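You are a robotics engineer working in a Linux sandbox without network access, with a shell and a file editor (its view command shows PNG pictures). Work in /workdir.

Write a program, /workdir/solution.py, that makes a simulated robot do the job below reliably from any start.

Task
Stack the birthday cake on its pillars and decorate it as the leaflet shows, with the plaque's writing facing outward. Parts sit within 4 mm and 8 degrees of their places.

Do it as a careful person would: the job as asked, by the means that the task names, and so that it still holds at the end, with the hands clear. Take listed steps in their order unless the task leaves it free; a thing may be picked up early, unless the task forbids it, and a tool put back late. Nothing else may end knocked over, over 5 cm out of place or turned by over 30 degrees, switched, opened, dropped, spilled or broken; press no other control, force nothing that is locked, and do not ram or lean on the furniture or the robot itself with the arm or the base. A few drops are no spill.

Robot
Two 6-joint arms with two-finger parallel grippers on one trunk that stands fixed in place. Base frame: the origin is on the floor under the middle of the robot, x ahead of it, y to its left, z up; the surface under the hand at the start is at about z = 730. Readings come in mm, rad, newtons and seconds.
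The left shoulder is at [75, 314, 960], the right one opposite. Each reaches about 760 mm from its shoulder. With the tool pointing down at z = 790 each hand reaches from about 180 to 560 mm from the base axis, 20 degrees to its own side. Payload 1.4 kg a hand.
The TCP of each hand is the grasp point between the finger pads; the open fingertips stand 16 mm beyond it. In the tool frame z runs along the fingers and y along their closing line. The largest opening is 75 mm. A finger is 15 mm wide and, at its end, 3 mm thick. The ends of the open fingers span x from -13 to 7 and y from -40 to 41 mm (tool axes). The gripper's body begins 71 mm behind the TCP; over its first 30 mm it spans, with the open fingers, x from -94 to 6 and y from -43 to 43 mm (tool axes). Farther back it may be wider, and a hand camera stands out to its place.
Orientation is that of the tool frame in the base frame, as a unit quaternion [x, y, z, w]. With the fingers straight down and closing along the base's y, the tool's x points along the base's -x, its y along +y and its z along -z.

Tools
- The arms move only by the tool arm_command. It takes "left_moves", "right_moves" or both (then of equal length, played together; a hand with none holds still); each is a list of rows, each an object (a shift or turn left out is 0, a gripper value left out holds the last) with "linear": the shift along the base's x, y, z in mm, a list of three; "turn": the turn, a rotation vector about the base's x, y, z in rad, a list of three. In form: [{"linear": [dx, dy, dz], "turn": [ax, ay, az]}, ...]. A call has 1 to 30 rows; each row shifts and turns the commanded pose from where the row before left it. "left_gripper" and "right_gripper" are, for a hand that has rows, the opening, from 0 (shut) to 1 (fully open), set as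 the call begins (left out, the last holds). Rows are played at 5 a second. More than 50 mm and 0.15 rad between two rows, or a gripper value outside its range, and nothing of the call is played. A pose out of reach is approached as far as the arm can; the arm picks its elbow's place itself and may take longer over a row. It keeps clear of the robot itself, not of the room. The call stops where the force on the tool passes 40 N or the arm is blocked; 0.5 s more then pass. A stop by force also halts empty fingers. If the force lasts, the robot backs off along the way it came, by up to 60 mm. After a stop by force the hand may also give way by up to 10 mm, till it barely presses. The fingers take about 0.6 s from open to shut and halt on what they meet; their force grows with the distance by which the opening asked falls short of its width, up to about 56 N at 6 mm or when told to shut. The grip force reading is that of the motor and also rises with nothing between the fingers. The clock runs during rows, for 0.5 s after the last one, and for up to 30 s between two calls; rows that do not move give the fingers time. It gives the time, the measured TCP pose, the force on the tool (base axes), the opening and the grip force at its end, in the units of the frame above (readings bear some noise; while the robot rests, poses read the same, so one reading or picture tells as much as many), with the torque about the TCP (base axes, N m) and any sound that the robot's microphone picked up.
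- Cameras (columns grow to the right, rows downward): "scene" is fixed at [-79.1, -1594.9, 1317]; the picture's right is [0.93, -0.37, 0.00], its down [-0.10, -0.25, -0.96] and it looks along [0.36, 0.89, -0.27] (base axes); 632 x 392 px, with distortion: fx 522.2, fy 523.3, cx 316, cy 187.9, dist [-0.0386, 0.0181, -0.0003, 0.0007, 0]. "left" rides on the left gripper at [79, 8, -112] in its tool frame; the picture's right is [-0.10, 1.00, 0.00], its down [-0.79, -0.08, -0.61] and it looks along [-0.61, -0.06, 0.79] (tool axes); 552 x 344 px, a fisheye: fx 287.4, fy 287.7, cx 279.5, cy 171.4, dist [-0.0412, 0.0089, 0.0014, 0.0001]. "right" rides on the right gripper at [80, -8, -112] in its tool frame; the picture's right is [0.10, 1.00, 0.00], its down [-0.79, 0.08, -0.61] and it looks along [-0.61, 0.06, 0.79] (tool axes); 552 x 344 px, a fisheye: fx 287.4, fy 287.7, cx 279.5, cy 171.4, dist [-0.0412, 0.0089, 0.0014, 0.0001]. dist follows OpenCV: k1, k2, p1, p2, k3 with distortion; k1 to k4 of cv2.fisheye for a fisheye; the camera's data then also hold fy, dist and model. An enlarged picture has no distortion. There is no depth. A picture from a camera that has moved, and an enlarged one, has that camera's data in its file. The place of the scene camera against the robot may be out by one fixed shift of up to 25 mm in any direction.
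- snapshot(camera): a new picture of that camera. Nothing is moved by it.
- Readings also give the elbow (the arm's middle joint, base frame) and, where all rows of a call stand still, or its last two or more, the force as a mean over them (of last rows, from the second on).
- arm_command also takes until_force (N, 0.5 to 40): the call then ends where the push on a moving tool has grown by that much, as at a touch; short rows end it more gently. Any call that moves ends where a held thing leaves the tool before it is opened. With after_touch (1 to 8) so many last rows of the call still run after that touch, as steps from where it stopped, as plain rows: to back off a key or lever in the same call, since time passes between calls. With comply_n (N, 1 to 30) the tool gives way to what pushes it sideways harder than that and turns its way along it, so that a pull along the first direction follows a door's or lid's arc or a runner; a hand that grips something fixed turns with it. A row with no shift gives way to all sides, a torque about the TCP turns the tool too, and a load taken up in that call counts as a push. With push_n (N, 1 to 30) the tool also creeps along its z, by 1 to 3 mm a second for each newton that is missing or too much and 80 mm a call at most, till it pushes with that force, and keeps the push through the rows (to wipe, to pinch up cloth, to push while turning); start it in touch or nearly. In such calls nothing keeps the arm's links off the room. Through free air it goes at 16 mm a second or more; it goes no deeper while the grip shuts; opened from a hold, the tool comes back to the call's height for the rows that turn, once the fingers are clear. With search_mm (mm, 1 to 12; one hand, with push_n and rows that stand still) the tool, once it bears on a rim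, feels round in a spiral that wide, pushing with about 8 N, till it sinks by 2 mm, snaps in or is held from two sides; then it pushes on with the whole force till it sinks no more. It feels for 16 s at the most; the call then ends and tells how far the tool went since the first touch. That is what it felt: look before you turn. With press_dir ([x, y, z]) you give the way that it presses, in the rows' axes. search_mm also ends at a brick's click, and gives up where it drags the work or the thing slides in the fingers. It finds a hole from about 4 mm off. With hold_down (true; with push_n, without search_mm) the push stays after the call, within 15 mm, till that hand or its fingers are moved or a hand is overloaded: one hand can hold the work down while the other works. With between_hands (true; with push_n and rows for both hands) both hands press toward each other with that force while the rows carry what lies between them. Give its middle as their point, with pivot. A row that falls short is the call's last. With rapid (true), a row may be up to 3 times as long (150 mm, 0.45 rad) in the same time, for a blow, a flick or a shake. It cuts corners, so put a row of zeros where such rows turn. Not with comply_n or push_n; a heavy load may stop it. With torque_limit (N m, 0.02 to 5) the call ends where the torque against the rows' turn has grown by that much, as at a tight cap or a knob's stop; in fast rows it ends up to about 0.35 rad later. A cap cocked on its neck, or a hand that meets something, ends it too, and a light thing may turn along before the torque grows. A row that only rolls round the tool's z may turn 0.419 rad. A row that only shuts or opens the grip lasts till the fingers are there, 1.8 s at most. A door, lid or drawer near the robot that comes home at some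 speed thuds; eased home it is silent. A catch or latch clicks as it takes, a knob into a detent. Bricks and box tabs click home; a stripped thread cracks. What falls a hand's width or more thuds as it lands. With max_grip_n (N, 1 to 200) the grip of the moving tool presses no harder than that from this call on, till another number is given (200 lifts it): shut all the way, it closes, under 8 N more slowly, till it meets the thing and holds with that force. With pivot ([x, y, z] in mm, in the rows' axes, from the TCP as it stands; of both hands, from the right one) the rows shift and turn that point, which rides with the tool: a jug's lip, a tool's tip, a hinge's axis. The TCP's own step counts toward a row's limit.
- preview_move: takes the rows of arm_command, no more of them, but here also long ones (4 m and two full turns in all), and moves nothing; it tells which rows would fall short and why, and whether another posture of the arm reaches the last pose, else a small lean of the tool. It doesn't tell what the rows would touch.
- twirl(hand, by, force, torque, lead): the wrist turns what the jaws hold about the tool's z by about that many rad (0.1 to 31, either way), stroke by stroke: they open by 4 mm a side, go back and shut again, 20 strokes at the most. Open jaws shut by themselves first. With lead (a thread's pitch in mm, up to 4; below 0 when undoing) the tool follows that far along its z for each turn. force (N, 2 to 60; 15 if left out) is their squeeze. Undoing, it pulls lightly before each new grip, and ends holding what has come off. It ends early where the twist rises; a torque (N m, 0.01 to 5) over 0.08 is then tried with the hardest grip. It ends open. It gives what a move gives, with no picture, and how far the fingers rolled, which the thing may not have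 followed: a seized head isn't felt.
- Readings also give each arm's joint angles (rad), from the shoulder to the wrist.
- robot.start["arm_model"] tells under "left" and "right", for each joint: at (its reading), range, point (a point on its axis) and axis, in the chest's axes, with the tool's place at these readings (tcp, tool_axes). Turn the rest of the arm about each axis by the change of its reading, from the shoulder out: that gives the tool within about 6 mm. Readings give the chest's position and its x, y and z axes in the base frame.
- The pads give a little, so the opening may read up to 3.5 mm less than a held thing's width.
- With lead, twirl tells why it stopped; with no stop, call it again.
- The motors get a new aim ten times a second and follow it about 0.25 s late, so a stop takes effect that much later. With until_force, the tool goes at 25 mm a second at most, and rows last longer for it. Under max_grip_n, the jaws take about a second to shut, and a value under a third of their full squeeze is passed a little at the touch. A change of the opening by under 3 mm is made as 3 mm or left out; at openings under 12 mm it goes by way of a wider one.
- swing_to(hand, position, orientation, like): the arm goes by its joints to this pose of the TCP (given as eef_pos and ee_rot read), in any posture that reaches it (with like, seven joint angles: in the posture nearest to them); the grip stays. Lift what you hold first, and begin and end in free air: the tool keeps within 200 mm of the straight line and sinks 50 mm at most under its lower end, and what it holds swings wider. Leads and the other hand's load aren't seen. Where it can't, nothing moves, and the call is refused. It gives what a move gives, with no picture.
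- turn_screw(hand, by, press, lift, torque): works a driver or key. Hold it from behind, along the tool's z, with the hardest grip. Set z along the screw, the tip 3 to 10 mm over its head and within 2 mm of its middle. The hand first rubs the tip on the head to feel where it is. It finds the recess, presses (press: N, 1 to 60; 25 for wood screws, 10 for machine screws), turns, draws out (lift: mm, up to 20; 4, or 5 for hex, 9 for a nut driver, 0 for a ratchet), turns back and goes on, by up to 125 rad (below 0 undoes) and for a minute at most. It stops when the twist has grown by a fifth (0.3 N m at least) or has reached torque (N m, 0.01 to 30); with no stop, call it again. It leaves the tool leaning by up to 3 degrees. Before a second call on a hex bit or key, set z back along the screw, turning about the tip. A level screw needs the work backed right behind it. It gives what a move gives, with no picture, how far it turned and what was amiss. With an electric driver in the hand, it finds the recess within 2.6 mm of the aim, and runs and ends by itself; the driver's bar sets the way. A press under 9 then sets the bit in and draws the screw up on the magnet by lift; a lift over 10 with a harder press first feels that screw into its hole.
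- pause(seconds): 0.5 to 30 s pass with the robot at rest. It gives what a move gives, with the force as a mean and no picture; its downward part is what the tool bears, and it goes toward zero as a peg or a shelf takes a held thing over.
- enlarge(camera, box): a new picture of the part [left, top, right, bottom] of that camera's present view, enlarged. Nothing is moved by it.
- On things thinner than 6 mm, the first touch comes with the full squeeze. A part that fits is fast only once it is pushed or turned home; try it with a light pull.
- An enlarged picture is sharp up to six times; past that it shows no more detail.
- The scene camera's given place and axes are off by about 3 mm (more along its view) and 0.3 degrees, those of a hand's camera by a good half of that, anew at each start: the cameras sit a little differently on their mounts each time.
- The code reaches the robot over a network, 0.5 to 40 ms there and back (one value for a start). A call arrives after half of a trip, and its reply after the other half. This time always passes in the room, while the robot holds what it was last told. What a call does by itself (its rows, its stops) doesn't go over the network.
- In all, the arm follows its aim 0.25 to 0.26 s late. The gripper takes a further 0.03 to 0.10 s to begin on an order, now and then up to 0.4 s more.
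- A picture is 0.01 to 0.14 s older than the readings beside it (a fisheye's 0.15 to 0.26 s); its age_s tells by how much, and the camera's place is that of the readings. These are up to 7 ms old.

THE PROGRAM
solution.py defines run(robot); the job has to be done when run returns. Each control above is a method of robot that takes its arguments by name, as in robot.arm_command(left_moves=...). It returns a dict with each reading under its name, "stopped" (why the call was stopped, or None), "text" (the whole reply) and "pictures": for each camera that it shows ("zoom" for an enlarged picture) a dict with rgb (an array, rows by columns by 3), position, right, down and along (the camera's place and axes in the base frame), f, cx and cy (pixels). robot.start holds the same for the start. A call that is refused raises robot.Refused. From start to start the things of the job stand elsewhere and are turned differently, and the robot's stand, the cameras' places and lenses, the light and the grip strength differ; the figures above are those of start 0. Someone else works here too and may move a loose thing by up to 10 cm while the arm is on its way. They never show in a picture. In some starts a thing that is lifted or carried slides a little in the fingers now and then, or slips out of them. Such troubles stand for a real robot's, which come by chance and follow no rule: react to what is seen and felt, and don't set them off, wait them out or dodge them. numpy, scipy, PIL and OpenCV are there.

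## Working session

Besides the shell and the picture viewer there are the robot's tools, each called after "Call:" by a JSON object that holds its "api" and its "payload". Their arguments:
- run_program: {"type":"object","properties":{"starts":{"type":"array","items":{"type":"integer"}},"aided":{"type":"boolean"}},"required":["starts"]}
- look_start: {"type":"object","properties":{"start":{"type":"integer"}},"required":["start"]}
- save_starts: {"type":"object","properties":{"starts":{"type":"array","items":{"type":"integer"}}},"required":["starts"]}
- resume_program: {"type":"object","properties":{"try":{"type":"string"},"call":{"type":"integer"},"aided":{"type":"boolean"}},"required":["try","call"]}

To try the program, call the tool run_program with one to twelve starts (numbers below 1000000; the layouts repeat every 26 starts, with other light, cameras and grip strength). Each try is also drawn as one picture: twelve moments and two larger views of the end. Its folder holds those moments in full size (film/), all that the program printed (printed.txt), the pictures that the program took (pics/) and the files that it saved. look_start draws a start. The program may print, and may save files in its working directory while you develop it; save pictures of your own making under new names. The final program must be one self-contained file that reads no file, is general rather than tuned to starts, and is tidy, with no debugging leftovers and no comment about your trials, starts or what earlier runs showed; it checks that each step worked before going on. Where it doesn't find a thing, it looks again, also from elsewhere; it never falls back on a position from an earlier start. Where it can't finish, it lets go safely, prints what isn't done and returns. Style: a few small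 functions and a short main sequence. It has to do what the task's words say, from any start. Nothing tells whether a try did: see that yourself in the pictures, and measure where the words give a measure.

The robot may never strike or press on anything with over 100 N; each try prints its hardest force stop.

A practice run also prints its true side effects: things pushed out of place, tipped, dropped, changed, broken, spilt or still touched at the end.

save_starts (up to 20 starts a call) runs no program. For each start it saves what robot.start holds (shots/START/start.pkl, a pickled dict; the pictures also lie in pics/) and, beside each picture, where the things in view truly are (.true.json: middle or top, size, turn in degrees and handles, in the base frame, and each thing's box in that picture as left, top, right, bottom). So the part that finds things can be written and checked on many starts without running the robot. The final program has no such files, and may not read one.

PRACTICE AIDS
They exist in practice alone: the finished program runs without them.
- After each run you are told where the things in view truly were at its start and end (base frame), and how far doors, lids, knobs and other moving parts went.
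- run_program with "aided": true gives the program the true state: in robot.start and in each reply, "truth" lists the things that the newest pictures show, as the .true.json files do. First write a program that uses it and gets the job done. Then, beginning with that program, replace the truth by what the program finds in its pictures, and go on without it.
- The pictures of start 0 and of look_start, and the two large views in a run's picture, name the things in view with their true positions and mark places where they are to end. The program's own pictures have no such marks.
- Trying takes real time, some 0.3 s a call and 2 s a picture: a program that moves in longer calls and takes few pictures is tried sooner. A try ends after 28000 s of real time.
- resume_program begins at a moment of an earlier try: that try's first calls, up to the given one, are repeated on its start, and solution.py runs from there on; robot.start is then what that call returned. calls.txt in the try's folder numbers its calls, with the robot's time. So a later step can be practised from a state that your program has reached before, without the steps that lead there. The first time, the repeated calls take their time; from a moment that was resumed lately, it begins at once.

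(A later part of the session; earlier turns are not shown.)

```bash
cd /workdir && wc -l src/*.py && cat src/1_base.py src/2_arm.py
```

```text
  208 src/1_base.py
  248 src/2_arm.py
  231 src/3_vision.py
   94 src/4_models.py
  201 src/5_world.py
  247 src/6_parts.py
  116 src/7_slide.py
  186 src/8_tier.py
  127 src/9_main.py
 1658 total
import collections
import contextlib
import functools
import itertools

import cv2
import numpy as np
from scipy import ndimage
from scipy.spatial import ConvexHull
from scipy.spatial.transform import Rotation

UP = np.array([0.0, 0.0, 1.0])
inv, norm = np.linalg.inv, np.linalg.norm


class Trouble(Exception):
    """A step did not work."""


class Unreachable(Trouble):
    """No pose of the hand serves while things stand as they do."""


class Hopeless(Trouble):
    """Trying again would not help."""


class Moved(Trouble):
    """An arm has not met a thing where it was."""

    def __init__(self, arm, thing):
        super().__init__(f"the {thing.name} is not where it was")
        self.arm, self.thing = arm, thing


# ---------------------------------------------------------------- geometry

def rot(vector):
    return cv2.Rodrigues(np.asarray(vector, float))[0]


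def rotvec(R):
    return Rotation.from_matrix(R).as_rotvec()


def frame(p=(0, 0, 0), R=np.eye(3)):
    T = np.eye(4)
    T[:3, :3], T[:3, 3] = R, p
    return T


def apply(T, X):
    return np.asarray(X, float) @ T[:3, :3].T + T[:3, 3]


def polar(radius, degrees, z=0.0):
    return np.array([radius * np.cos(np.radians(degrees)), radius * np.sin(np.radians(degrees)), z])


def bearing(vector):
    return np.degrees(np.arctan2(vector[1], vector[0]))


def turned(degrees):
    return rot(UP * np.radians(degrees))


def pointing(azimuth, pitch, roll=0.0):
    """Tool axes: fingers pitched up from straight down toward the azimuth (degrees)."""
    return Rotation.from_euler("ZYZ", [azimuth, 180 - pitch, roll], degrees=True).as_matrix()


def raised(T, height):
    return frame(UP * height) @ T


def between(A, B, s):
    return frame(A[:3, 3] + s * (B[:3, 3] - A[:3, 3]), rot(s * rotvec(B[:3, :3] @ A[:3, :3].T)) @ A[:3, :3])


def glide(A, B, step):
    """Poses from A to B, at most `step` mm apart."""
    return [between(A, B, s) for s in np.linspace(0, 1, max(4, int(norm(A[:3, 3] - B[:3, 3]) / step) + 2))]


def eased(path):
    """The path with a last short step, which makes for a gentle stop."""
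    return path if len(path) < 2 else [*path[:-1], 0.25 * path[-2] + 0.75 * path[-1], path[-1]]


def difference(A, B):
    """Shift and turn that take pose B to pose A."""
    return np.r_[A[:3, 3] - B[:3, 3], rotvec(A[:3, :3] @ B[:3, :3].T)]


class Belief:
    """Kalman state shared by the arms' joint errors and the poses of all things."""

    def __init__(self):
        self.x, self.P = np.zeros(0), np.zeros((0, 0))

    def add(self, sigma):
        index = len(self.x) + np.arange(len(sigma))
        self.x, self.P = np.pad(self.x, (0, len(sigma))), np.pad(self.P, (0, len(sigma)))
        self.reset(index, sigma)
        return index

    def reset(self, index, sigma):
        self.x[index], self.P[index], self.P[:, index] = 0, 0, 0
        self.loosen(index, sigma)

    def loosen(self, index, sigma, keep=1.0):
        self.x[index] *= keep
        self.P[index] *= np.reshape(keep, (-1, 1))
        self.P[:, index] *= keep
        self.P[index, index] += np.square(sigma)

    def save(self):
        return self.x.copy(), self.P.copy()

    def restore(self, state):
        self.x, self.P = state[0].copy(), state[1].copy()

    def update(self, prior, H, residual, weight):
        """One pass of an iterated update; `prior` is the state before the first pass."""
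        x, P = prior
        self.P = np.linalg.solve(np.eye(len(x)) + P @ (H.T * weight) @ H, P)
        self.x = x + self.P @ (H.T @ (weight * (residual + H @ (self.x - x))))


class Solid:
    """A convex piece of a thing. Its colours tell its outline in a picture, true to `sigma` mm."""

    def __init__(self, points, colours="", sigma=0.3):
        self.points, self.colours, self.sigma = np.asarray(points, float), colours.split(), sigma
        self.centre = self.points.mean(0)
        self.radius = norm(self.points - self.centre, axis=1).max()
        self.planes = None
        if np.ptp(self.points, axis=0).min() > 0:
            self.planes = np.unique(ConvexHull(self.points).equations.round(4), axis=0)

    def distance(self, X):
        return (X @ self.planes[:, :3].T + self.planes[:, 3]).max(-1)

    def hides(self, eye, X, margin):
        """Which sight lines from the eye to the points X pass through this solid?"""
        length = norm(X - eye, axis=1)
        start = self.planes[:, :3] @ eye + self.planes[:, 3] - margin
        slope = (X - eye) @ self.planes[:, :3].T / length[:, None] + 1e-12
        enter = np.where(slope < 0, -start / slope, 0).max(1)
        leave = np.where(slope > 0, -start / slope, np.inf).min(1)
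        return (enter < leave) & (leave > 0) & (enter < length - 4 * margin)


def lathe(profile, centre=(0, 0, 0)):
    """Points of a round body from (height, radius) pairs."""
    angles = np.linspace(0, 360, 20 + int(max(r for _, r in profile) / 2), endpoint=False)
    rings = [ring for a, b in zip(profile, profile[1:]) for ring in np.linspace(a, b, int(abs(a[0] - b[0]) / 20) + 2)[1:]]
    return np.array([polar(r, a, z) + centre for z, r in profile[:1] + rings for a in angles])


def box(x, y, z):
    return np.array(list(itertools.product(x, y, z)), float)


def wire(*corners):
    """Points along the edges of the convex body with these corners."""
    corners = np.concatenate(corners)
    edges = {pair for face in ConvexHull(corners).simplices for pair in itertools.combinations(sorted(face), 2)}
    return np.concatenate([np.linspace(corners[a], corners[b], int(norm(corners[a] - corners[b]) / 12) + 2) for a, b in edges])


class Thing:
    """A rigid body whose pose on its parent (a thing, an arm or the room) is part of the belief.

    Its marks (point, colour, radius) are the spots by which it is found in a picture.
    """

    def __init__(self, belief, name, solids=(), marks=()):
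        self.belief, self.name, self.solids, self.marks = belief, name, list(solids), list(marks)
        self.index = belief.add([0] * 6)
        self.parent, self.base = None, np.eye(4)

    def put(self, parent, base, sigma):
        self.parent, self.base = parent, base
        self.belief.reset(self.index, sigma)
        return self

    def loosen(self, sigma, about=(0, 0, 0)):
        """Allow for a shift, and for a turn about that point of the thing."""
        spread = np.block([[np.eye(3), np.cross(about, np.eye(3)).T], [np.zeros((3, 3)), np.eye(3)]]) * sigma
        self.belief.P[np.ix_(self.index, self.index)] += spread @ spread.T

    def local(self):
        x = self.belief.x[self.index]
        return self.base @ frame(x[:3], rot(x[3:]))

    def pose(self):
        return self.parent.pose() @ self.local() if self.parent else self.local()

    def twists(self):
        """How each state moves the body: velocity at the base origin above, spin below."""
        J = self.parent.twists() if self.parent else np.zeros((6, len(self.belief.x)))
        T = self.pose()
        axes = (T @ inv(self.local()) @ self.base)[:3, :3]
        J[:3, self.index[:3]], J[3:, self.index[3:]] = axes, axes
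        J[:3, self.index[3:]] = np.cross(T[:3, 3], axes.T).T
        return J


# ---------------------------------------------------------------- arms

WRIST, EYE = np.array([[-44, 0, -186], [79, 0, -112]])


def finger(side):
    """A finger's tip, whose outline tells where the camera sits on the hand, its middle and its root."""
    tip, neck, knee = box([-4, 6.85], [0, 2.4], [14.6]), box([-19, 6.9], [0, 5.35], [-2]), box([-38], [0, 14], [-25])
    pieces = wire(tip, neck), wire(neck, knee, box([-38, 7], [0, 28], [-55])), wire(knee, box([-94, 7], [0, 28], [-55, -71]))
    return [Solid(piece * [1, side, 1], colours, 0.2) for piece, colours in zip(pieces, ("dark", "", ""))]


def palm():
    return [Solid(wire(box([-94, 6], [-45, 45], [-60, -101]))), Solid(lathe([(-101, 36), (-205, 38)], (-44, 0, 0)))]


def camera_on_stalk():
    return [Solid(wire(box([-10], [-10, 10], [-122, -145]), box([72, 108], [-25, 25], [-113, -147])))]


class Arm:
    """One arm. Its poses are true ones: the readings plus the errors of its joints and base that the pictures show."""

    OFFSET = np.array([9, 14, 14, 55, 32, 45]) / 1000
    STIFFNESS = np.array([80, 80, 80, 10, 10, 10]) * 1000
    DRIFT = np.array([4, 4, 5, 7, 7, 8]) / 1000
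    NOISE = np.array([2, 4, 6.5, 3.8, 3.5, 3.5]) / 1000
    USED = [0, 1, 3, 4, 5, 6]
    WORKING = np.array([0.04, 0.85, 1.35, 0.9, np.pi / 2, 0])  # in this posture the errors cancel at the fingertips

    def __init__(self, robot, side, belief):
        self.robot, self.side, self.belief = robot, side, belief
        model, chest = robot.start["arm_model"][side], np.array(robot.start["chest position"])
        self.zero, self.range, self.points, self.axes = (np.array(model[key])[self.USED]
                                                         for key in ("at", "range", "point", "axis"))
        self.points, self.axes = self.points + chest, self.axes / norm(self.axes, axis=1)[:, None]
        self.rest = frame(model["tcp"] + chest, Rotation.from_matrix(np.array(model["tool_axes"]).T).as_matrix())
        self.offset, self.drift, self.shift = belief.add(self.OFFSET), belief.add(self.DRIFT), belief.add([40] * 3)
        H = np.zeros((3, len(belief.x)))
        H[:, self.offset], H[:, self.shift] = self.jacobian(self.WORKING)[:3], np.eye(3)
        belief.update(belief.save(), H, np.zeros(3), np.full(3, 1 / 2 ** 2))
        self.camera = Thing(belief, "camera", camera_on_stalk()).put(self, np.eye(4), [2] * 3 + [0.003] * 3)
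        self.body = [Thing(belief, "hand", solids).put(self, np.eye(4), [0] * 6)
                     for solids in (finger(1), finger(-1), palm())]
        self.sag, self.way, self.play = np.zeros(6), np.zeros(6), np.array([7.5, 25, 17, 17, 14, 15]) / 1000
        self.q = self.zero
        self.read(robot.start)
        self.synchronise()

    def chain(self, q, true=True):
        """The tool's pose and the joints' points and axes at these joint readings."""
        errors = self.belief.x * true
        R, t, points, axes = np.eye(3), errors[self.shift], [], []
        for point, axis, angle in zip(self.points, self.axes, q + errors[self.offset] + errors[self.drift] - self.zero):
            points.append(R @ point + t)
            axes.append(R @ axis)
            turn = rot(axis * angle)
            t, R = t + R @ (point - turn @ point), R @ turn
        return frame(t, R) @ self.rest, np.array(points), np.array(axes)

    def fk(self, q):
        return self.chain(q)[0]

    def as_read(self, q):
        return self.chain(q, true=False)[0]

    def jacobian(self, q, at=None):
        T, points, axes = self.chain(q)
        return np.r_[np.cross(axes, (T[:3, 3] if at is None else at) - points).T, axes.T]

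    def pose(self):
        return self.fk(self.q)

    def twists(self):
        J = np.zeros((6, len(self.belief.x)))
        J[:, self.offset] = J[:, self.drift] = self.jacobian(self.q, np.zeros(3))
        J[:3, self.shift] = np.eye(3)
        return J

    def joints(self, T, seed=None):
        """The joint readings that put the tool at T, or None if it is out of reach."""
        weight, q = np.array([1, 1, 1, 200, 200, 200]), self.q if seed is None else seed
        for _ in range(25):
            miss = weight * difference(T, self.fk(q))
            if norm(miss) < 0.05:
                return q if np.all((q > self.range[:, 0] + 0.06) & (q < self.range[:, 1] - 0.06)) and q[2] < 2.7 else None
            J = weight[:, None] * self.jacobian(q)
            step = np.linalg.solve(J.T @ J + 10 * np.eye(6), J.T @ miss)
            q = q + step * min(1, 0.4 / np.abs(step).max())
            q[2] = max(q[2], 0.45)
        return None

    def posture(self, T):
        """The joint readings for T, wherever the arm is now."""
        azimuth = self.azimuth(apply(T, WRIST))
        x, y, z = turned(-azimuth) @ T[:3, 2]
        seeds = [np.array([np.radians(azimuth) * self.axes[0, 2], 0.7, 1.4, 0.9 - np.arctan2(x, -z), np.arccos(side), roll])
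                 for side in (y, -y) for roll in (0, 1.4, -1.4)]
        return self.joints(T, min(seeds, key=lambda q: norm(difference(T, self.fk(q))[3:])))

    def read(self, reply):
        get = lambda key: np.array(reply[f"{self.side}_{key}"])
        q, weight = get("joint angles")[self.USED], np.array([4, 4, 4, 700, 700, 700])
        miss = difference(frame(get("eef_pos"), Rotation.from_quat(get("ee_rot")).as_matrix()), self.as_read(q))
        J = weight[:, None] * self.jacobian(q)
        q = q + np.linalg.solve(J.T @ J + 1e6 * np.eye(6), J.T @ (weight * miss))
        keep = np.exp(-np.abs(q - self.q) / 0.2)
        self.belief.loosen(self.drift, self.DRIFT * np.sqrt(1 - keep ** 2), keep)
        self.q, self.width, self.force = q, float(get("gripper_width")), get("wrist_force")
        self.body[0].base, self.body[1].base = frame([0, self.width / 2, 0]), frame([0, -self.width / 2, 0])

    def azimuth(self, point):
        """The direction from this arm's base to the point, in degrees."""
        return bearing(point - self.points[0])

    def synchronise(self):
        """Make the commanded pose the present one."""
        self.command, T = self.q, self.as_read(self.q)
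        with contextlib.suppress(self.robot.Refused):
            self.read(self.robot.swing_to(hand=self.side, position=T[:3, 3].tolist(),
                                          orientation=Rotation.from_matrix(T[:3, :3]).as_quat().tolist()))

    def follow(self, path, learn=True):
        """Lead the joints through a path, each one ahead by its friction's dead band, which is learnt.

        A joint that is to stay is told the middle of its band, where no noise stirs it.
        """
        commands, last, lag, start = [], self.q, self.command - self.q, self.q
        for q in path:
            self.way = np.sign(q - last) * (np.abs(q - last) > 3e-4)
            new = self.sag + self.way * self.play
            if np.abs(new - lag).max() > 0.01:
                commands.append(last + lag + 0.8 * (new - lag))
            commands.append(q + new)
            last, lag = q, new
        drive({self: commands + commands[-1:] * 2})
        if learn:
            surprise = np.clip(path[-1] - self.q, -0.012, 0.012) * np.abs(self.way)
            pulled = (self.way * (self.q - start) > 0.002) | (self.way * surprise > 0)
            self.sag = self.sag + 0.2 * surprise * pulled
            self.play = self.play + 0.12 * self.way * surprise * pulled

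    def line(self, poses, step, q=None):
        """Joint readings along straight lines through the poses, or None if that is out of reach."""
        q = self.q if q is None else q
        path, T = [], self.fk(q)
        for goal in poses:
            gap = difference(goal, T)
            n = int(max(norm(gap[:3]) / step, norm(gap[3:]) / 0.12)) + 1
            for s in np.arange(1, n + 1) / n:
                q = self.joints(between(T, goal, s), q)
                if q is None:
                    return None
                path.append(q)
            T = goal
        return path

    def move(self, *poses, step=35.0, learn=True):
        path = self.line(poses, step)
        if path is None:
            raise Trouble(f"the {self.side} arm cannot reach")
        self.follow(eased(path), learn)

    def slant(self, point):
        """The way in which a point rises when only the shoulder turns, per mm of height."""
        way = self.jacobian(self.q, point)[:3, 1]
        return way / way[2]

    def nudge(self, goal, point, learn=True):
        """One fine step toward the goal, by those joints that gain more than their scatter costs.

        `point` (tool frame) is the spot that counts. Returns False if no step would help.
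        """
        T, weight = self.pose(), np.diag([1, 1, 0.4, 40, 40, 30])
        weight[:2, 2] = -self.slant(apply(T, point))[:2]
        miss = difference(goal @ frame(point), T @ frame(point))
        J = weight @ self.jacobian(self.q, apply(T, point))
        scatter, best = (self.NOISE * norm(J, axis=0)) ** 2, (norm(weight @ miss) ** 2, np.zeros(6))
        for used in itertools.product([0, 1], repeat=6):
            step = np.linalg.solve((J * used).T @ (J * used) + 60 * np.eye(6), (J * used).T @ weight @ miss)
            cost = norm(J @ step - weight @ miss) ** 2 + scatter @ used
            if cost < best[0] - 1e-6:
                best = cost, step
        if best[1].any():
            n = int(norm(miss[:3]) / 4) + 1
            self.follow([self.q + best[1] * k / n for k in range(1, n + 1)], learn)
        return best[1].any()

    def settle(self, goal, point=(0, 0, 0), tries=4):
        """Nudge until no step would help. Returns False if none was needed."""
        return sum(1 for _ in itertools.takewhile(lambda _: self.nudge(goal, point), range(tries))) > 0

    def strained(self, poses, point, force):
        """Commands that take the tool through the poses while it exerts the force at that point of it."""
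        path, commands = [self.q], []
        for T in poses:
            path.append(self.joints(T, path[-1]))
            if path[-1] is None:
                raise Trouble(f"the {self.side} arm cannot reach")
        self.way, path = np.clip((path[4] - path[1]) / 0.002, -1, 1), path[1:2] * 2 + path[1:] + path[-1:] * 2
        for last, q in zip(path[:1] + path, path):
            self.way = np.clip(self.way + (q - last) / 0.005 * (len(commands) > 5), -1, 1)
            J = self.jacobian(q, apply(self.fk(q), point))[:3]
            commands.append(q + self.sag + self.way * self.play + J.T @ force / self.STIFFNESS)
        return commands + np.outer(np.clip(1 - np.arange(1, len(path) + 1) / 4, 0, 1), self.command - commands[0])

    def haul(self, start, goal, point, force, step=5.0):
        drive({self: self.strained(glide(start, goal, step), point, force)})

    def shake(self):
        """Stir the joints that steer the tool sideways within their dead bands, so that they give way to it."""
        stir = 0.8 * self.play * [[1, 0, 0, 1, 1, 0], [-1, 0, 0, 1, -1, 0]]
        middle, self.way = self.command - self.way * np.abs(stir[0]) / 0.8, self.way * (stir[0] == 0)
        drive({self: [middle + sign * way for way in stir for sign in (1, 1, -1, -1)] + [middle] * 2})

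    def relax(self):
        self.haul(self.pose(), self.pose(), np.zeros(3), np.zeros(3))

    def load(self, point):
        """The force with which the tool pushes at that point of it, told by how far the joints trail."""
        J = self.jacobian(self.q, apply(self.pose(), point))[:3]
        trail = self.command - self.q - self.sag - self.way * self.play
        return np.linalg.lstsq((J / self.STIFFNESS / self.play).T, trail / self.play)[0]

    def grip(self, width, force=200):
        drive({self: [self.command] * 4}, **{f"{self.side}_gripper": min(width / 75, 1.0)}, max_grip_n=force)


def drive(plans, **options):
    """Play the joint commands planned for one arm, or for both in step."""
    rows = []
    for commands in zip(*plans.values()):
        steps = np.array([difference(arm.as_read(q), arm.as_read(arm.command)) for arm, q in zip(plans, commands)])
        n = int(max(norm(steps[:, :3], axis=1).max() / 49, norm(steps[:, 3:], axis=1).max() / 0.145)) + 1
        rows += [[{"linear": step[:3], "turn": step[3:]} for step in (steps / n).tolist()]] * n
        for arm, q in zip(plans, commands):
            arm.command = q
    for start in range(0, len(rows), 30):
        moves = {f"{arm.side}_moves": [row[k] for row in rows[start:start + 30]] for k, arm in enumerate(plans)}
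        reply = arm.robot.arm_command(**moves, **options)
        for arm in plans:
            arm.read(reply)
        if reply["stopped"] or "out of reach" in reply["text"]:
            for arm in plans:
                arm.synchronise()
            raise Trouble(f"an arm was stopped ({reply['stopped'] or 'out of reach'})")
```

```bash
cd /workdir && cat src/3_vision.py src/4_models.py
```

```text
# ---------------------------------------------------------------- vision

# Weights on log red, green and blue that make a colour stand out, and the contrast to expect of it.
COLOURS = {"pink": ((1, -2, 1), 0.8), "yellow": ((0, 1, -1), 0.7), "blue": ((-1, 0, 1), 0.8), "cream": ((-1, 2, -1), 0.8),
           "white": ((-1.075, -0.06, 0.985), 0.2), "dark": ((-0.5, -0.4, -0.1), 0.4), "light": ((0.5, 0.4, 0.1), 0.25)}


class View:
    """A picture from a hand camera, whole or enlarged round a point; valid while that arm rests."""

    def __init__(self, arm, point=None, half=None):
        self.arm = arm
        arm.belief.loosen(arm.drift, [0.0008] * 6)
        if point is None:
            self.take(arm.robot.snapshot(camera=arm.side)["pictures"][arm.side])
        else:
            self.take(arm.robot.start["pictures"][arm.side], arm.zero)
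            size = np.clip(half * self.f[0] / norm(point - self.pose()[:3, 3]), 35, 150)
            centre = np.clip(self.project(point), size, np.array(self.log.shape[1::-1]) - size)
            corners = [int(v) for v in (*(centre - size), *(centre + size))]
            self.take(arm.robot.enlarge(camera=arm.side, box=corners)["pictures"]["zoom"])

    def take(self, picture, q=None):
        self.log = np.log(cv2.GaussianBlur(picture["rgb"].astype(np.float32), (0, 0), 0.8) + 8)
        self.f = np.array([picture["f"], picture.get("fy", picture["f"])])
        self.c, self.dist = np.array([picture["cx"], picture["cy"]]), picture.get("dist")
        axes = Rotation.from_matrix(np.array([picture[k] for k in ("right", "down", "along")]).T).as_matrix()
        self.on_tool = inv(self.arm.as_read(self.arm.q if q is None else q)) @ frame(picture["position"], axes)

    def pose(self):
        return self.arm.camera.pose() @ self.on_tool

    def project(self, X, pose=None):
        X = apply(inv(self.pose() if pose is None else pose), X)
        if self.dist is None:
            return X[..., :2] / np.maximum(X[..., 2:], 1) * self.f + self.c
        r = norm(X[..., :2], axis=-1, keepdims=True) + 1e-9
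        angle = np.arctan2(r, X[..., 2:])
        return X[..., :2] / r * angle * np.polyval([*self.dist[::-1], 1], angle ** 2) * self.f + self.c

    def channel(self, colour):
        weights, contrast = COLOURS[colour]
        return self.log @ np.float32(weights) / contrast

    def inside(self, uv):
        framed = np.all((uv > 3) & (uv < np.array(self.log.shape[1::-1]) - 4), -1)
        return framed if self.dist is None else framed & (norm(uv - self.c, axis=-1) < 285)

    def spots(self, colour, radius):
        """How much each pixel looks like the middle of a spot of that colour and size."""
        image = cv2.GaussianBlur(self.channel(colour), (0, 0), 0.35 * radius)
        ring = [cv2.warpAffine(image, np.c_[np.eye(2), polar(1.8 * radius + 1, angle)[:2]], image.shape[::-1],
                               borderMode=cv2.BORDER_REPLICATE) for angle in range(0, 360, 30)]
        spots = image - np.sort(ring, axis=0)[-3 if colour == "dark" else -5]
        for thing in self.arm.body[:2]:
            for solid in thing.solids:
                uv = self.project(apply(thing.pose(), solid.points))
                cv2.fillConvexPoly(spots, cv2.convexHull(np.int32(np.clip(uv, -9999, 9999))), 0)
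        return spots


def hidden(eye, X, things, owners=None, margin=1.0):
    """Which of the points X do the things hide from the eye? No point is hidden by its owner."""
    result = np.zeros(len(X), bool)
    rays = (X - eye) / norm(X - eye, axis=1)[:, None]
    for thing in things:
        T = thing.pose()
        for solid in (s for s in thing.solids if s.planes is not None):
            centre = apply(T, solid.centre) - eye
            near = centre @ centre - (rays @ centre) ** 2 < (solid.radius + margin) ** 2
            if owners is not None:
                near &= owners != id(solid) + id(thing)
            if near.any():
                result[near] |= solid.hides(apply(inv(T), eye), apply(inv(T), X[near]), margin)
    return result


def outlines(view, things, obstacles):
    """Points on the visible outlines of the things: (thing, solid, local points, normals in the picture)."""
    found, X, pose = [], [], view.pose()
    for thing in things:
        T = thing.pose()
        for solid in (s for s in thing.solids if s.colours):
            uv = view.project(apply(T, solid.points), pose)
            if not view.inside(uv).any() or apply(inv(pose) @ T, solid.points)[:, 2].min() < 10:
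                continue
            hull = cv2.convexHull(np.float32(uv), returnPoints=False).ravel()
            sides = np.roll(uv[hull], -1, 0) - uv[hull]
            ends = np.r_[0, np.cumsum(norm(sides, axis=1) + 1e-9)]
            along = np.linspace(0, ends[-1], int(np.clip(ends[-1] / 5, 10, 70)), endpoint=False)
            k = np.searchsorted(ends, along, "right") - 1
            share = ((along - ends[k]) / np.diff(ends)[k])[:, None]
            points = (1 - share) * solid.points[hull[k]] + share * solid.points[np.roll(hull, -1)[k]]
            normals = sides[k] @ [[0, -1], [1, 0]] / np.diff(ends)[k, None]
            found.append((thing, solid, points, normals))
            X.append(apply(T, points))
    if not found:
        return []
    X = np.concatenate(X)
    owners = np.concatenate([[id(solid) + id(thing)] * len(points) for thing, solid, points, _ in found])
    seen = view.inside(view.project(X)) & ~hidden(pose[:3, 3], X, obstacles, owners)
    seen = np.split(seen, np.cumsum([len(item[2]) for item in found]))
    return [(t, s, p[keep], n[keep]) for (t, s, p, n), keep in zip(found, seen) if keep.sum() > 2]


def sensitivity(view, thing, X, normals):
    """How the states move the points' pixels along the normals; also their pixels and pixels per mm."""
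    pose = view.pose()
    uv, *moved = view.project(X + np.r_[np.zeros((1, 3)), np.eye(3)][:, None] * 0.01, pose)
    g = ((moved - uv) * normals).sum(-1).T / 0.01
    return np.c_[g, np.cross(X, g)] @ (thing.twists() - view.arm.camera.twists()), uv, norm(g, axis=1)


def find_edges(images, uv, normals, reach, span):
    """Along each normal, the offset at which one of the images falls most, and by how much it falls."""
    steps, rows = np.linspace(-1, 1, 31), np.arange(len(uv))
    offsets = steps * reach[:, None]
    pixels = [(uv[:, None] + (offsets + side * span[:, None])[..., None] * normals[:, None]).transpose(2, 0, 1)[::-1] for side in (-1, 1)]
    fall = np.max([np.subtract(*(ndimage.map_coordinates(image, at, order=1, mode="nearest") for at in pixels)) for image in images], 0)
    peaks = (fall[:, 1:-1] >= fall[:, :-2]) & (fall[:, 1:-1] >= fall[:, 2:])
    k = (np.clip(fall[:, 1:-1], 0, 0.8) * peaks * (1 - 0.7 * steps[1:-1] ** 2)).argmax(1) + 1
    a, b, c = fall[rows, k - 1], fall[rows, k], fall[rows, k + 1]
    fine = np.clip(0.5 * (a - c) / np.minimum(a - 2 * b + c, -1e-6), -0.5, 0.5)
    return offsets[rows, k] + fine * reach / 15, b * peaks[rows, k - 1]


def track(view, things, obstacles, prior, widest=7.0):
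    """Fit the belief to the outlines in a picture. Returns the share of each thing's outline that fits."""
    belief = view.arm.belief
    P, images = belief.P, {colour: view.channel(colour) for colour in COLOURS}
    for number, narrowing in enumerate([1, 0.7, 0.45, 0.3, 0.15, 0, 0]):
        if number % 2 == 0:
            samples = outlines(view, things, obstacles)
        rows, fits = [], {}
        for thing, solid, points, normals in samples:
            H, uv, scale = sensitivity(view, thing, apply(thing.pose(), points), normals)
            sigma = np.hypot(solid.sigma * scale, 0.3)
            doubt = np.minimum(3 * np.sqrt(np.abs((H @ P * H).sum(1))), widest * scale)
            reach = narrowing * doubt + 3 * sigma + 1
            offset, fall = find_edges([images[colour] for colour in solid.colours], uv, normals, reach, np.maximum(1.2, reach / 12))
            trust = np.clip(4 * fall - 0.5, 0, 1) / (1 + (2.5 * offset / reach) ** 2) ** (1 + (narrowing < 0.4))
            rows.append((H, offset, trust / sigma ** 2 * min(1, 8 / len(uv))))
            fits.setdefault(thing, []).extend((fall > 0.2) & (np.abs(offset) < 2 * sigma + 0.3))
        if rows:
            belief.update(prior, *(np.concatenate(column) for column in zip(*rows)))
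    return {thing: np.mean(fit) for thing, fit in fits.items() if len(fit) > 12}


def match(view, things, obstacles, prior, span=18):
    """Fit the belief coarsely by sliding the things' outlines over the picture as a whole."""
    samples, pose = outlines(view, things, obstacles), view.pose()
    grid = np.arange(-span, span + 1, 1.5)
    shifts, score, slopes = box(grid, grid, [-10, -5, 0, 5, 10]) @ pose[:3, :3].T, 0, {}
    if not samples:
        return
    X = [apply(thing.pose(), points) for thing, _, points, _ in samples]
    blur = 1.2 * view.f[0] / np.median(norm(np.concatenate(X) - pose[:3, 3], axis=1))
    for colour in {solid.colours[0] for _, solid, _, _ in samples}:
        slopes[colour] = np.stack(np.gradient(cv2.GaussianBlur(view.channel(colour), (0, 0), blur))[::-1], -1) * 2.5 * blur
    for (_, solid, _, normals), points in zip(samples, X):
        some = slice(0, None, len(points) // 12 + 1)
        uv = view.project(points[some] + shifts[:, None], pose)
        u, v = np.int32(np.clip(uv + 0.5, 0, np.array(view.log.shape[1::-1]) - 1)).transpose(2, 0, 1)
        score += (np.clip(-(slopes[solid.colours[0]][v, u] * normals[some]).sum(-1), -0.1, 0.4) * view.inside(uv)).sum(1)
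    shift = shifts[np.argmax(score * (1 - 0.2 * norm(shifts, axis=1) / span))]
    aims = [view.project(points.mean(0) + shift, pose) for points in X]
    for _ in range(3):
        rows = []
        for (thing, _, points, _), aim in zip(samples, aims):
            H, uv, scale = sensitivity(view, thing, apply(thing.pose(), [points.mean(0)] * 2), np.eye(2))
            rows.append((H, aim - uv[0], 1 / len(aims) / scale ** 2))
        view.arm.belief.update(prior, *(np.concatenate(column) for column in zip(*rows)))


def landmarks(view, group):
    """The group's visible marks in a picture: (thing, its point, map of likely middles, pixels per mm)."""
    found, maps, eye = [], {}, view.pose()[:3, 3]
    for thing in group:
        for point, colour, radius in thing.marks:
            if hidden(eye, apply(thing.pose(), [point]), [other for other in group if other is not thing]).any():
                continue
            scale = view.f[0] / norm(apply(thing.pose(), point) - eye)
            key = colour, 1.25 ** round(np.log(np.clip(radius * scale, 2, 50)) / np.log(1.25))
            if key not in maps:
                maps[key] = view.spots(*key)
            found.append((thing, point, maps[key], scale))
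    return found


def search(view, marks, middle, span, swing):
    """Try the marks at all shifts and turns about the middle; yields the likeliest motions."""
    grid = np.arange(-span, span + 1, 5.0)
    shifts, turns = box(grid, grid, [0]), [rot(UP * angle) for angle in np.arange(-swing, swing + 0.01, 0.07)]
    score = 0
    for thing, point, spots, scale in marks:
        spots = ndimage.maximum_filter(np.clip(spots, 0, 0.5), int(8 * scale) | 1)
        spots = cv2.GaussianBlur(spots, (0, 0), 2.5 * scale)
        X = middle + np.array([R @ (apply(thing.pose(), point) - middle) for R in turns])
        uv = view.project(X[:, None] + shifts)
        score += view.inside(uv) * ndimage.map_coordinates(spots, uv.transpose(2, 0, 1)[::-1], order=1)
    for _ in range(5):
        turn, shift = np.unravel_index(score.argmax(), score.shape)
        yield frame(middle + shifts[shift], turns[turn]) @ frame(-middle)
        score[max(turn - 3, 0):turn + 4, norm(shifts - shifts[shift], axis=1) < 15] = 0


def align(view, marks, prior, motion):
    """Fit the belief coarsely to the marks, first seeking them where the motion takes them.

    Returns the share of the marks that were met.
    """
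    marks = [mark for mark in marks if view.inside(view.project(apply(motion @ mark[0].pose(), mark[1])))]
    for reach in (10, 8, 5, 4):
        met = []
        for thing, point, spots, scale in marks:
            guess, size = view.project(apply(motion @ thing.pose(), point)), int(reach * scale) + 2
            if view.inside(guess):
                patch = cv2.getRectSubPix(spots, (2 * size + 1,) * 2, guess)
                offset = np.array(np.unravel_index(patch.argmax(), patch.shape))[::-1] - size
                if patch.max() > 0.1 and norm(offset) < size - 0.5:
                    met.append((thing, point, guess + offset, 1 / (0.5 + 4 * scale ** 2 + 0.1 * offset @ offset)))
        for _ in range(3 if met else 0):
            rows = []
            for thing, point, spot, weight in met:
                H, uv, _ = sensitivity(view, thing, apply(thing.pose(), [point, point]), np.eye(2))
                rows.append((H, spot - uv[0], np.full(2, weight)))
            view.arm.belief.update(prior, *(np.concatenate(column) for column in zip(*rows)))
        motion = np.eye(4)
    return len(met) / max(len(marks), 4)


# ---------------------------------------------------------------- the things
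# A tier's frame lies in the middle of its top; a part's frame is where it meets the surface that it stands in.

TABLE = 730.0
PILLAR_SEATS = [polar(50, angle) for angle in (0, 120, -120)]
ROSE_SEATS = {"pink": [polar(94, angle) for angle in (-60, 60, -140, 140)],
              "yellow": [polar(94, angle) for angle in (-20, 20, -100, 100)]}
PLAQUE_SEAT = polar(92, 180)
CANDLE_SEATS = [polar(42, angle) for angle in (-60, 0, -120, 60, 180, 120)]
BLOCK_SEATS = np.array([(-28, -30, 0), (28, 30, 0), (28, -30, 0), (-28, 30, 2)])
TRAY_SEATS = box([-50.7, 0, 50.7], [104, 52, 0, -52, -104], [0])
TRAY = (["pink rose", "yellow rose"] * 2 + ["yellow rose", "pink rose", "yellow rose", "pink rose", "crown"]
        + ["candle"] * 6)
PILLAR_HEIGHT, PLATE_TOP, PLATE_BOTTOM = 62.2, -55.5, -58.6

# How unsure a pose is (mm, rad): of a thing on the table, of a part in a hole, and of one between the pads.
LOST, NUDGED = [70, 70, 0.4, 0, 0, 0.3], [1, 1, 0, 0, 0, 0.006]
SEATED = [0.3, 0.3, 0.2, 0.008, 0.008, 0.01]
GRASPED, HELD = [0.6, 0.25, 0.5, 0.01, 0.03, 0.02], [0.12, 0.1, 0.12, 0.004, 0.008, 0.004]
BUMPED, SLID = [0.3, 0.2, 0.4, 0.02, 0.04, 0.01], [2.5, 0.3, 4, 0.02, 0.1, 0.02]


def holes(seats, bore, rim):
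    """Outlines and marks of chamfered holes in the icing."""
    return ([Solid(lathe([(z, radius)], seat), colour, 0.25) for seat in seats
             for z, radius, colour in ((0, rim, "white"), (-1, bore, "dark"))], [(seat, "dark", bore + 1) for seat in seats])


def holder(points, seats, bore):
    """A piece of wood with holes in its top."""
    return [Solid(points), *(Solid(lathe([(0, bore)], seat), "dark", 0.5) for seat in seats)], [(seat, "dark", bore) for seat in seats]


def large_tier():
    roses, pillars = holes(ROSE_SEATS["pink"] + ROSE_SEATS["yellow"], 3.4, 5.5), holes(PILLAR_SEATS, 5.4, 7.5)
    body = [Solid(lathe([(0, 111), (-2, 116), (-7, 118), (-55, 118)]), "white", 1.0),
            Solid(lathe([(-55, 119), (-78, 123)])), Solid(lathe([(-78, 140), (-90, 140)])),
            Solid(box([-3.5, 3.5], [-20.75, 20.75], [0]) + PLAQUE_SEAT, "dark", 0.25)]
    return body + roses[0] + pillars[0], roses[1] + pillars[1]


def small_tier():
    candles, centre = holes(CANDLE_SEATS, 2.9, 5.0), holes([np.zeros(3)], 3.6, 5.5)
    body = [Solid(lathe([(0, 56.8), (-2, 61.3), (-6.5, 63.1), (-35.1, 63.1)]), "white light", 0.6),
            Solid(lathe([(-35.1, 63.2)]), "cream"), Solid(lathe([(-38, 62), (-51, 62)])), Solid(lathe([(-51, 67), (PLATE_TOP, 67)])),
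            Solid(lathe([(PLATE_TOP, 84), (PLATE_BOTTOM, 84)]), "white", 0.4),
            *(Solid(lathe([(-74, 3), (-71, 6), (PLATE_BOTTOM, 6)], seat), "white") for seat in PILLAR_SEATS)]
    return body + candles[0] + centre[0], candles[1] + centre[1]


def pin(length, radius, taper):
    """A pin, and once more its tip, so that this counts for more."""
    tip = [(-length, 0.3 * radius), (taper - length, radius)]
    return [Solid(lathe(tip + [(top, radius)]), "white", 0.25) for top in (2, taper - length + 1)]


def pillar():
    profiles = [(2, 10.45), (50, 10.45)], [(47, 12.5), (60.5, 12.5), (PILLAR_HEIGHT, 11)]
    foot, socket = Solid(lathe([(0, 12.7), (4.1, 13), (4.8, 12.2)]), "white"), Solid(lathe([(60.6, 6.6)]), "dark")
    return ([*pin(42.7, 4.8, 6), foot, *(Solid(lathe(profile), "white dark light") for profile in profiles), socket],
            [(UP * PILLAR_HEIGHT, "dark", 5.5), (UP * 58, "white", 13), (UP * 5, "white", 13)])


def plaque():
    corners = [np.r_[x, (polar(6, angle)[:2] + [20, 11]) * [sy, sz] + [0, 17]]
               for x in (-2.5, 2.5) for sy in (-1, 1) for sz in (-1, 1) for angle in range(0, 91, 30)]
    return [Solid(box([-2.5, 2.5], [-19.5, 19.5], [-12, 0]), "dark"), Solid(corners, "dark")], []


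def rose(colour):
    head = lathe([(0, 6), (3, 12.4), (9, 16), (16.4, 16.2), (20, 9.3)])
    return [*pin(23.7, 3, 3.2), Solid(head, colour, 0.9), Solid(lathe([(20.8, 3.2)]), "light", 0.2)], [(UP * 12, colour, 14)]


def crown():
    body = [Solid(lathe([(0, 12.9), (16, 14.2)]), "yellow"), Solid(lathe([(16, 14.2), (31, 15.5)]))]
    return [*pin(24, 3.05, 3.2), *body], [(UP * 14, "yellow", 14)]


def candle():
    profiles = [(2, 6.9), (12, 7.35)], [(11.6, 3.9), (55, 4), (58.5, 2)]
    return [*pin(19, 2.4, 3), *(Solid(lathe(profile), "blue") for profile in profiles), Solid(lathe([(58, 0.6), (60, 0.6)]))], [(UP * 7, "blue", 6)]


# How each part is held: grip height, opening, width between the pads, squeeze, length of its pin, hand pitches.
Hold = collections.namedtuple("Hold", "height opening width force pin pitches")
HOLDS = {"pillar": Hold(47, 45, 22.5, 35, 42.7, (25, 30, 20, 35, 40, 45, 50, 55)),
         "plaque": Hold(26, 72, 50.4, 20, 12, (20, 15, 25, 30, 35, 40, 45)),
         "pink rose": Hold(19, 48, 30, 20, 23.7, (25, 30, 20, 35, 15, 40)),
         "yellow rose": Hold(19, 48, 30, 20, 23.7, (25, 30, 20, 35, 15, 40)),
         "crown": Hold(21, 46, 28.5, 20, 24, (30, 35, 25, 40, 45, 20)),
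         "candle": Hold(32, 24, 6.4, 25, 19, (30, 35, 25, 40, 45, 20))}
```

```bash
cd /workdir && cat src/5_world.py
```

```text
# ---------------------------------------------------------------- the bench

class Bench:
    """Both arms and all things, at first with only a rough idea of where these stand."""

    def __init__(self, robot):
        self.belief = Belief()
        self.left, self.right = Arm(robot, "left", self.belief), Arm(robot, "right", self.belief)
        self.things, self.found, self.homes, self.tries = [], set(), {}, collections.Counter()
        furniture = [box([150, 1200], [-900, 700], [TABLE, 690]), box([-150, 163], [-440, 440], [820, 910])]
        self.room = self.add("room", ([Solid(piece) for piece in furniture], []), None, (0, 0, 0), [0] * 6)
        self.cake = self.add("large tier", large_tier(), None, (610, -10, TABLE + 90), LOST)
        self.stand = self.add("stand", holder(lathe([(0, 63), (-55, 63)]), PILLAR_SEATS, 6.8), None, (520, -270, TABLE + 55), LOST)
        self.tier = self.add("small tier", small_tier(), self.stand, -PLATE_BOTTOM * UP, SEATED)
        self.block = self.add("block", holder(box([-57, 57], [-58, 58], [0, -49]), BLOCK_SEATS[:3], 5.6), None, (480, -450, TABLE + 49), LOST)
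        self.pillars = [self.add("pillar", pillar(), self.block, seat, SEATED) for seat in BLOCK_SEATS[:3]]
        self.plaque = self.add("plaque", plaque(), self.block, BLOCK_SEATS[3], SEATED)
        self.tray = self.add("tray", holder(box([-76, 76], [-130, 130], [0, -32]), TRAY_SEATS, 3.5), None, (510, 290, TABLE + 32), LOST)
        models = {"pink rose": rose("pink"), "yellow rose": rose("yellow"), "crown": crown(), "candle": candle()}
        for name, seat in zip(TRAY, TRAY_SEATS):
            self.add(name, models[name], self.tray, seat, SEATED)
        self.beyond = self.add("rest of the table", ([Solid(box([-150, 300], [-85, -400], [0, 130]))], []), None, (0, 0, 0), [0] * 6)
        self.found.add(self.room)

    def add(self, name, model, parent, place, sigma):
        thing = Thing(self.belief, name, *model).put(parent, frame(place), sigma)
        self.things.append(thing)
        if parent:
            self.homes[thing] = parent, np.array(place, float)
        return thing

    def other(self, arm):
        return self.left if arm is self.right else self.right

    def held(self, arm):
        return self.group(arm)[1:]

    def in_hand(self, arm):
        """What a picture can tell of the hand: its load, or else its fingertips where they are wide apart."""
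        return self.held(arm) or arm.body[:2] * (arm.width > 43)

    def group(self, root):
        """The thing and all that stands on it."""
        return [root] + [member for thing in self.things if thing.parent is root for member in self.group(thing)]

    def standing(self, *but):
        return [thing for root in self.found for thing in self.group(root) if thing not in but]

    def obstacles(self):
        return self.standing() + [thing for arm in (self.left, self.right) for thing in arm.body + self.held(arm)]


class Clearance:
    """Tells how far a hand, with its arm and its load, would be from the things round it.

    Fingers set to a `width` are meant to work close to things, and count as 6 mm farther off than they are.
    """

    def __init__(self, bench, arm, width=None, but=(), load=()):
        other = bench.other(arm)
        self.things = bench.standing(*but) + other.body + [other.camera] + bench.held(other)
        self.arm, self.around = arm, [(s, t.pose()) for t in self.things for s in t.solids if s.planes is not None]
        self.centres = np.array([apply(T, solid.centre) for solid, T in self.around])
        self.radii = np.array([solid.radius for solid, _ in self.around])
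        half = (arm.width if width is None else width) / 2
        self.hand = [(s, frame([0, y, 0]), 6 * bool(width and y and s in t.solids[:2]))
                     for t, y in zip(arm.body + [arm.camera], (half, -half, 0, 0)) for s in t.solids]
        self.hand += [(s, inv(arm.pose()) @ t.pose(), 0) for t in load for s in t.solids if s.planes is not None]

    def at(self, q, most=30.0):
        T, joints, _ = self.arm.chain(q)
        links, gap = np.r_[np.linspace(joints[4], joints[3], 3), np.linspace(joints[3], joints[2], 6)[1:]], most
        for solid, on_tool, allowance in self.hand:
            pose = T @ on_tool
            for k in np.flatnonzero(norm(self.centres - apply(pose, solid.centre), axis=1) < self.radii + solid.radius + gap):
                other, relative = self.around[k][0], inv(self.around[k][1]) @ pose
                gap = min(gap, allowance + other.distance(apply(relative, solid.points)).min(),
                          allowance + solid.distance(apply(inv(relative), other.points)).min())
        for k in np.flatnonzero(norm(self.centres - links[:, None], axis=2).min(0) < self.radii + 45 + gap):
            gap = min(gap, self.around[k][0].distance(apply(inv(self.around[k][1]), links)).min() - 45)
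        return gap

    def along(self, path, most=30.0):
        return -np.inf if path is None else min(self.at(q, most) for q in path)


def travel(bench, arm, goal):
    """Take the hand to the goal by the shortest clear way that leads over one stop near each end."""
    room, ends = Clearance(bench, arm, load=bench.held(arm)), [arm.q, arm.posture(goal)]
    if ends[1] is None:
        raise Trouble(f"the {arm.side} arm cannot reach")
    poses, gaps = [arm.pose(), goal], [room.at(q) for q in ends]

    def clear(path):
        for q in path[::2] + path[1::2]:
            T = arm.fk(q)
            needed = min(margin, *(gap - 2 + 0.4 * norm((T - end)[:2, 3]) for gap, end in zip(gaps, poses)))
            if room.at(q, needed) < needed:
                return False
        return True

    @functools.cache
    def leg(end, stop):
        """From an end straight up, and then aside to the stop."""
        corners = [raised(poses[end], 30)] * int(stop[2] > 30) + [frame(stop) @ poses[end]]
        path = arm.line(corners, 25, ends[end]) if any(stop) else []
        return [ends[end]] + path if path is not None and clear(path) else None

    shifts = [polar(radius, angle, z) for z in (0, 30, 60, 100, 150) for radius, angle in [(0, 0), *((80, a) for a in range(0, 360, 60))]]
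    length = lambda pair: norm(pair[0]) + norm(pair[1]) + norm(poses[0][:3, 3] + pair[0] - goal[:3, 3] - pair[1])
    routes = sorted(itertools.product(map(tuple, shifts), repeat=2), key=length)
    for margin in (22, 14, 7):
        leg.cache_clear()
        for first, last in itertools.islice(((a, b) for a, b in routes if leg(0, a) and leg(1, b)), 150):
            out, back = leg(0, first), leg(1, last)
            middle = list(np.linspace(out[-1], back[-1], int(np.abs(out[-1] - back[-1]).max() / 0.07) + 2))
            if clear(middle[1:-1]):
                return arm.follow(eased(out[1:] + middle[1:-1] + back[::-1]))
    raise Trouble(f"no clear way for the {arm.side} arm")


def park(bench, arm):
    side = 1 if arm is bench.left else -1
    pose = frame([270, 430 * side, 990], pointing(30 * side, 5))
    if norm((pose - arm.pose())[:3, 3]) > 100:
        travel(bench, arm, pose)


def root_of(thing):
    return root_of(thing.parent) if isinstance(thing.parent, Thing) else thing


def slacken(part, sigma):
    """Allow for a held part to have shifted between the pads, and to have swung about them."""
    part.loosen(sigma, UP * HOLDS[part.name].height)


def watch(bench, arm, thing, point, half):
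    """Take a close picture of the thing, of what stands with it and of the hand. Returns how well each one fits."""
    for part in bench.held(arm):
        slacken(part, HELD)
    view = View(arm, point, half)
    return track(view, bench.group(root_of(thing)) + bench.in_hand(arm), bench.obstacles(), bench.belief.save())


def viewpoint(point, azimuth, pitch, distance, lean=22):
    """The tool pose from which the hand's camera sees the point in the free half of its picture."""
    R = pointing(azimuth, pitch)
    return frame(point - R @ (distance * rot([0, -np.radians(lean), 0])[:, 2] + EYE), R)


def recognise(bench, view, root):
    """Seek a thing, with all that stands on it, anywhere near its believed place in the picture."""
    group, prior = bench.group(root), bench.belief.save()
    marks = landmarks(view, group)
    for motion in search(view, marks, root.pose()[:3, 3], 150, 0.63 if root in (bench.tray, bench.block) else 0.42):
        if align(view, marks, prior, motion) > 0.6:
            fits = track(view, group, set(bench.obstacles() + group), prior)
            if fits and np.mean(list(fits.values())) > 0.45:
                return True
        bench.belief.restore(prior)
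    return False


def find(bench, arm, root):
    """Find a thing afresh, looking from one place after another."""
    park(bench, bench.other(arm))
    root.put(None, root.pose(), LOST)
    middle = root.pose()[:3, 3]
    for shift, side in itertools.product(([0, 0, 0], [-90, 0, 0], [80, 0, 0], [0, 90, 0], [0, -90, 0]), (0, 25)):
        azimuth = arm.azimuth(middle + shift) + (side if arm is bench.left else -side)
        poses = [viewpoint(middle + shift, azimuth, pitch, distance) for distance in (400, 320) for pitch in (15, 25, 35, 5)]
        for pose in [pose for pose in poses if arm.posture(pose) is not None][:1]:
            travel(bench, arm, pose)
            view = View(arm)
            track(view, bench.in_hand(arm), arm.body, bench.belief.save())
            if recognise(bench, view, root):
                bench.found.add(root)
                return
    raise Hopeless(f"the {root.name} was not found")


def confirm(bench, view, root):
    """Make sure that a thing, with all that stands on it, is within two centimetres of its believed place."""
    group, obstacles, prior = bench.group(root), bench.obstacles(), bench.belief.save()
    match(view, group, obstacles, prior)
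    fits = track(view, group, obstacles, prior)
    if not fits or np.mean(list(fits.values())) < 0.45:
        bench.belief.restore(prior)
        raise Moved(view.arm, root)


def approach(bench, arm, thing, pose):
    """Go to a pose near the thing and see that it still stands there. Returns that picture."""
    travel(bench, arm, pose)
    root_of(thing).loosen(NUDGED)
    view = View(arm, apply(arm.pose(), 40 * UP), 110)
    confirm(bench, view, root_of(thing))
    return view
```

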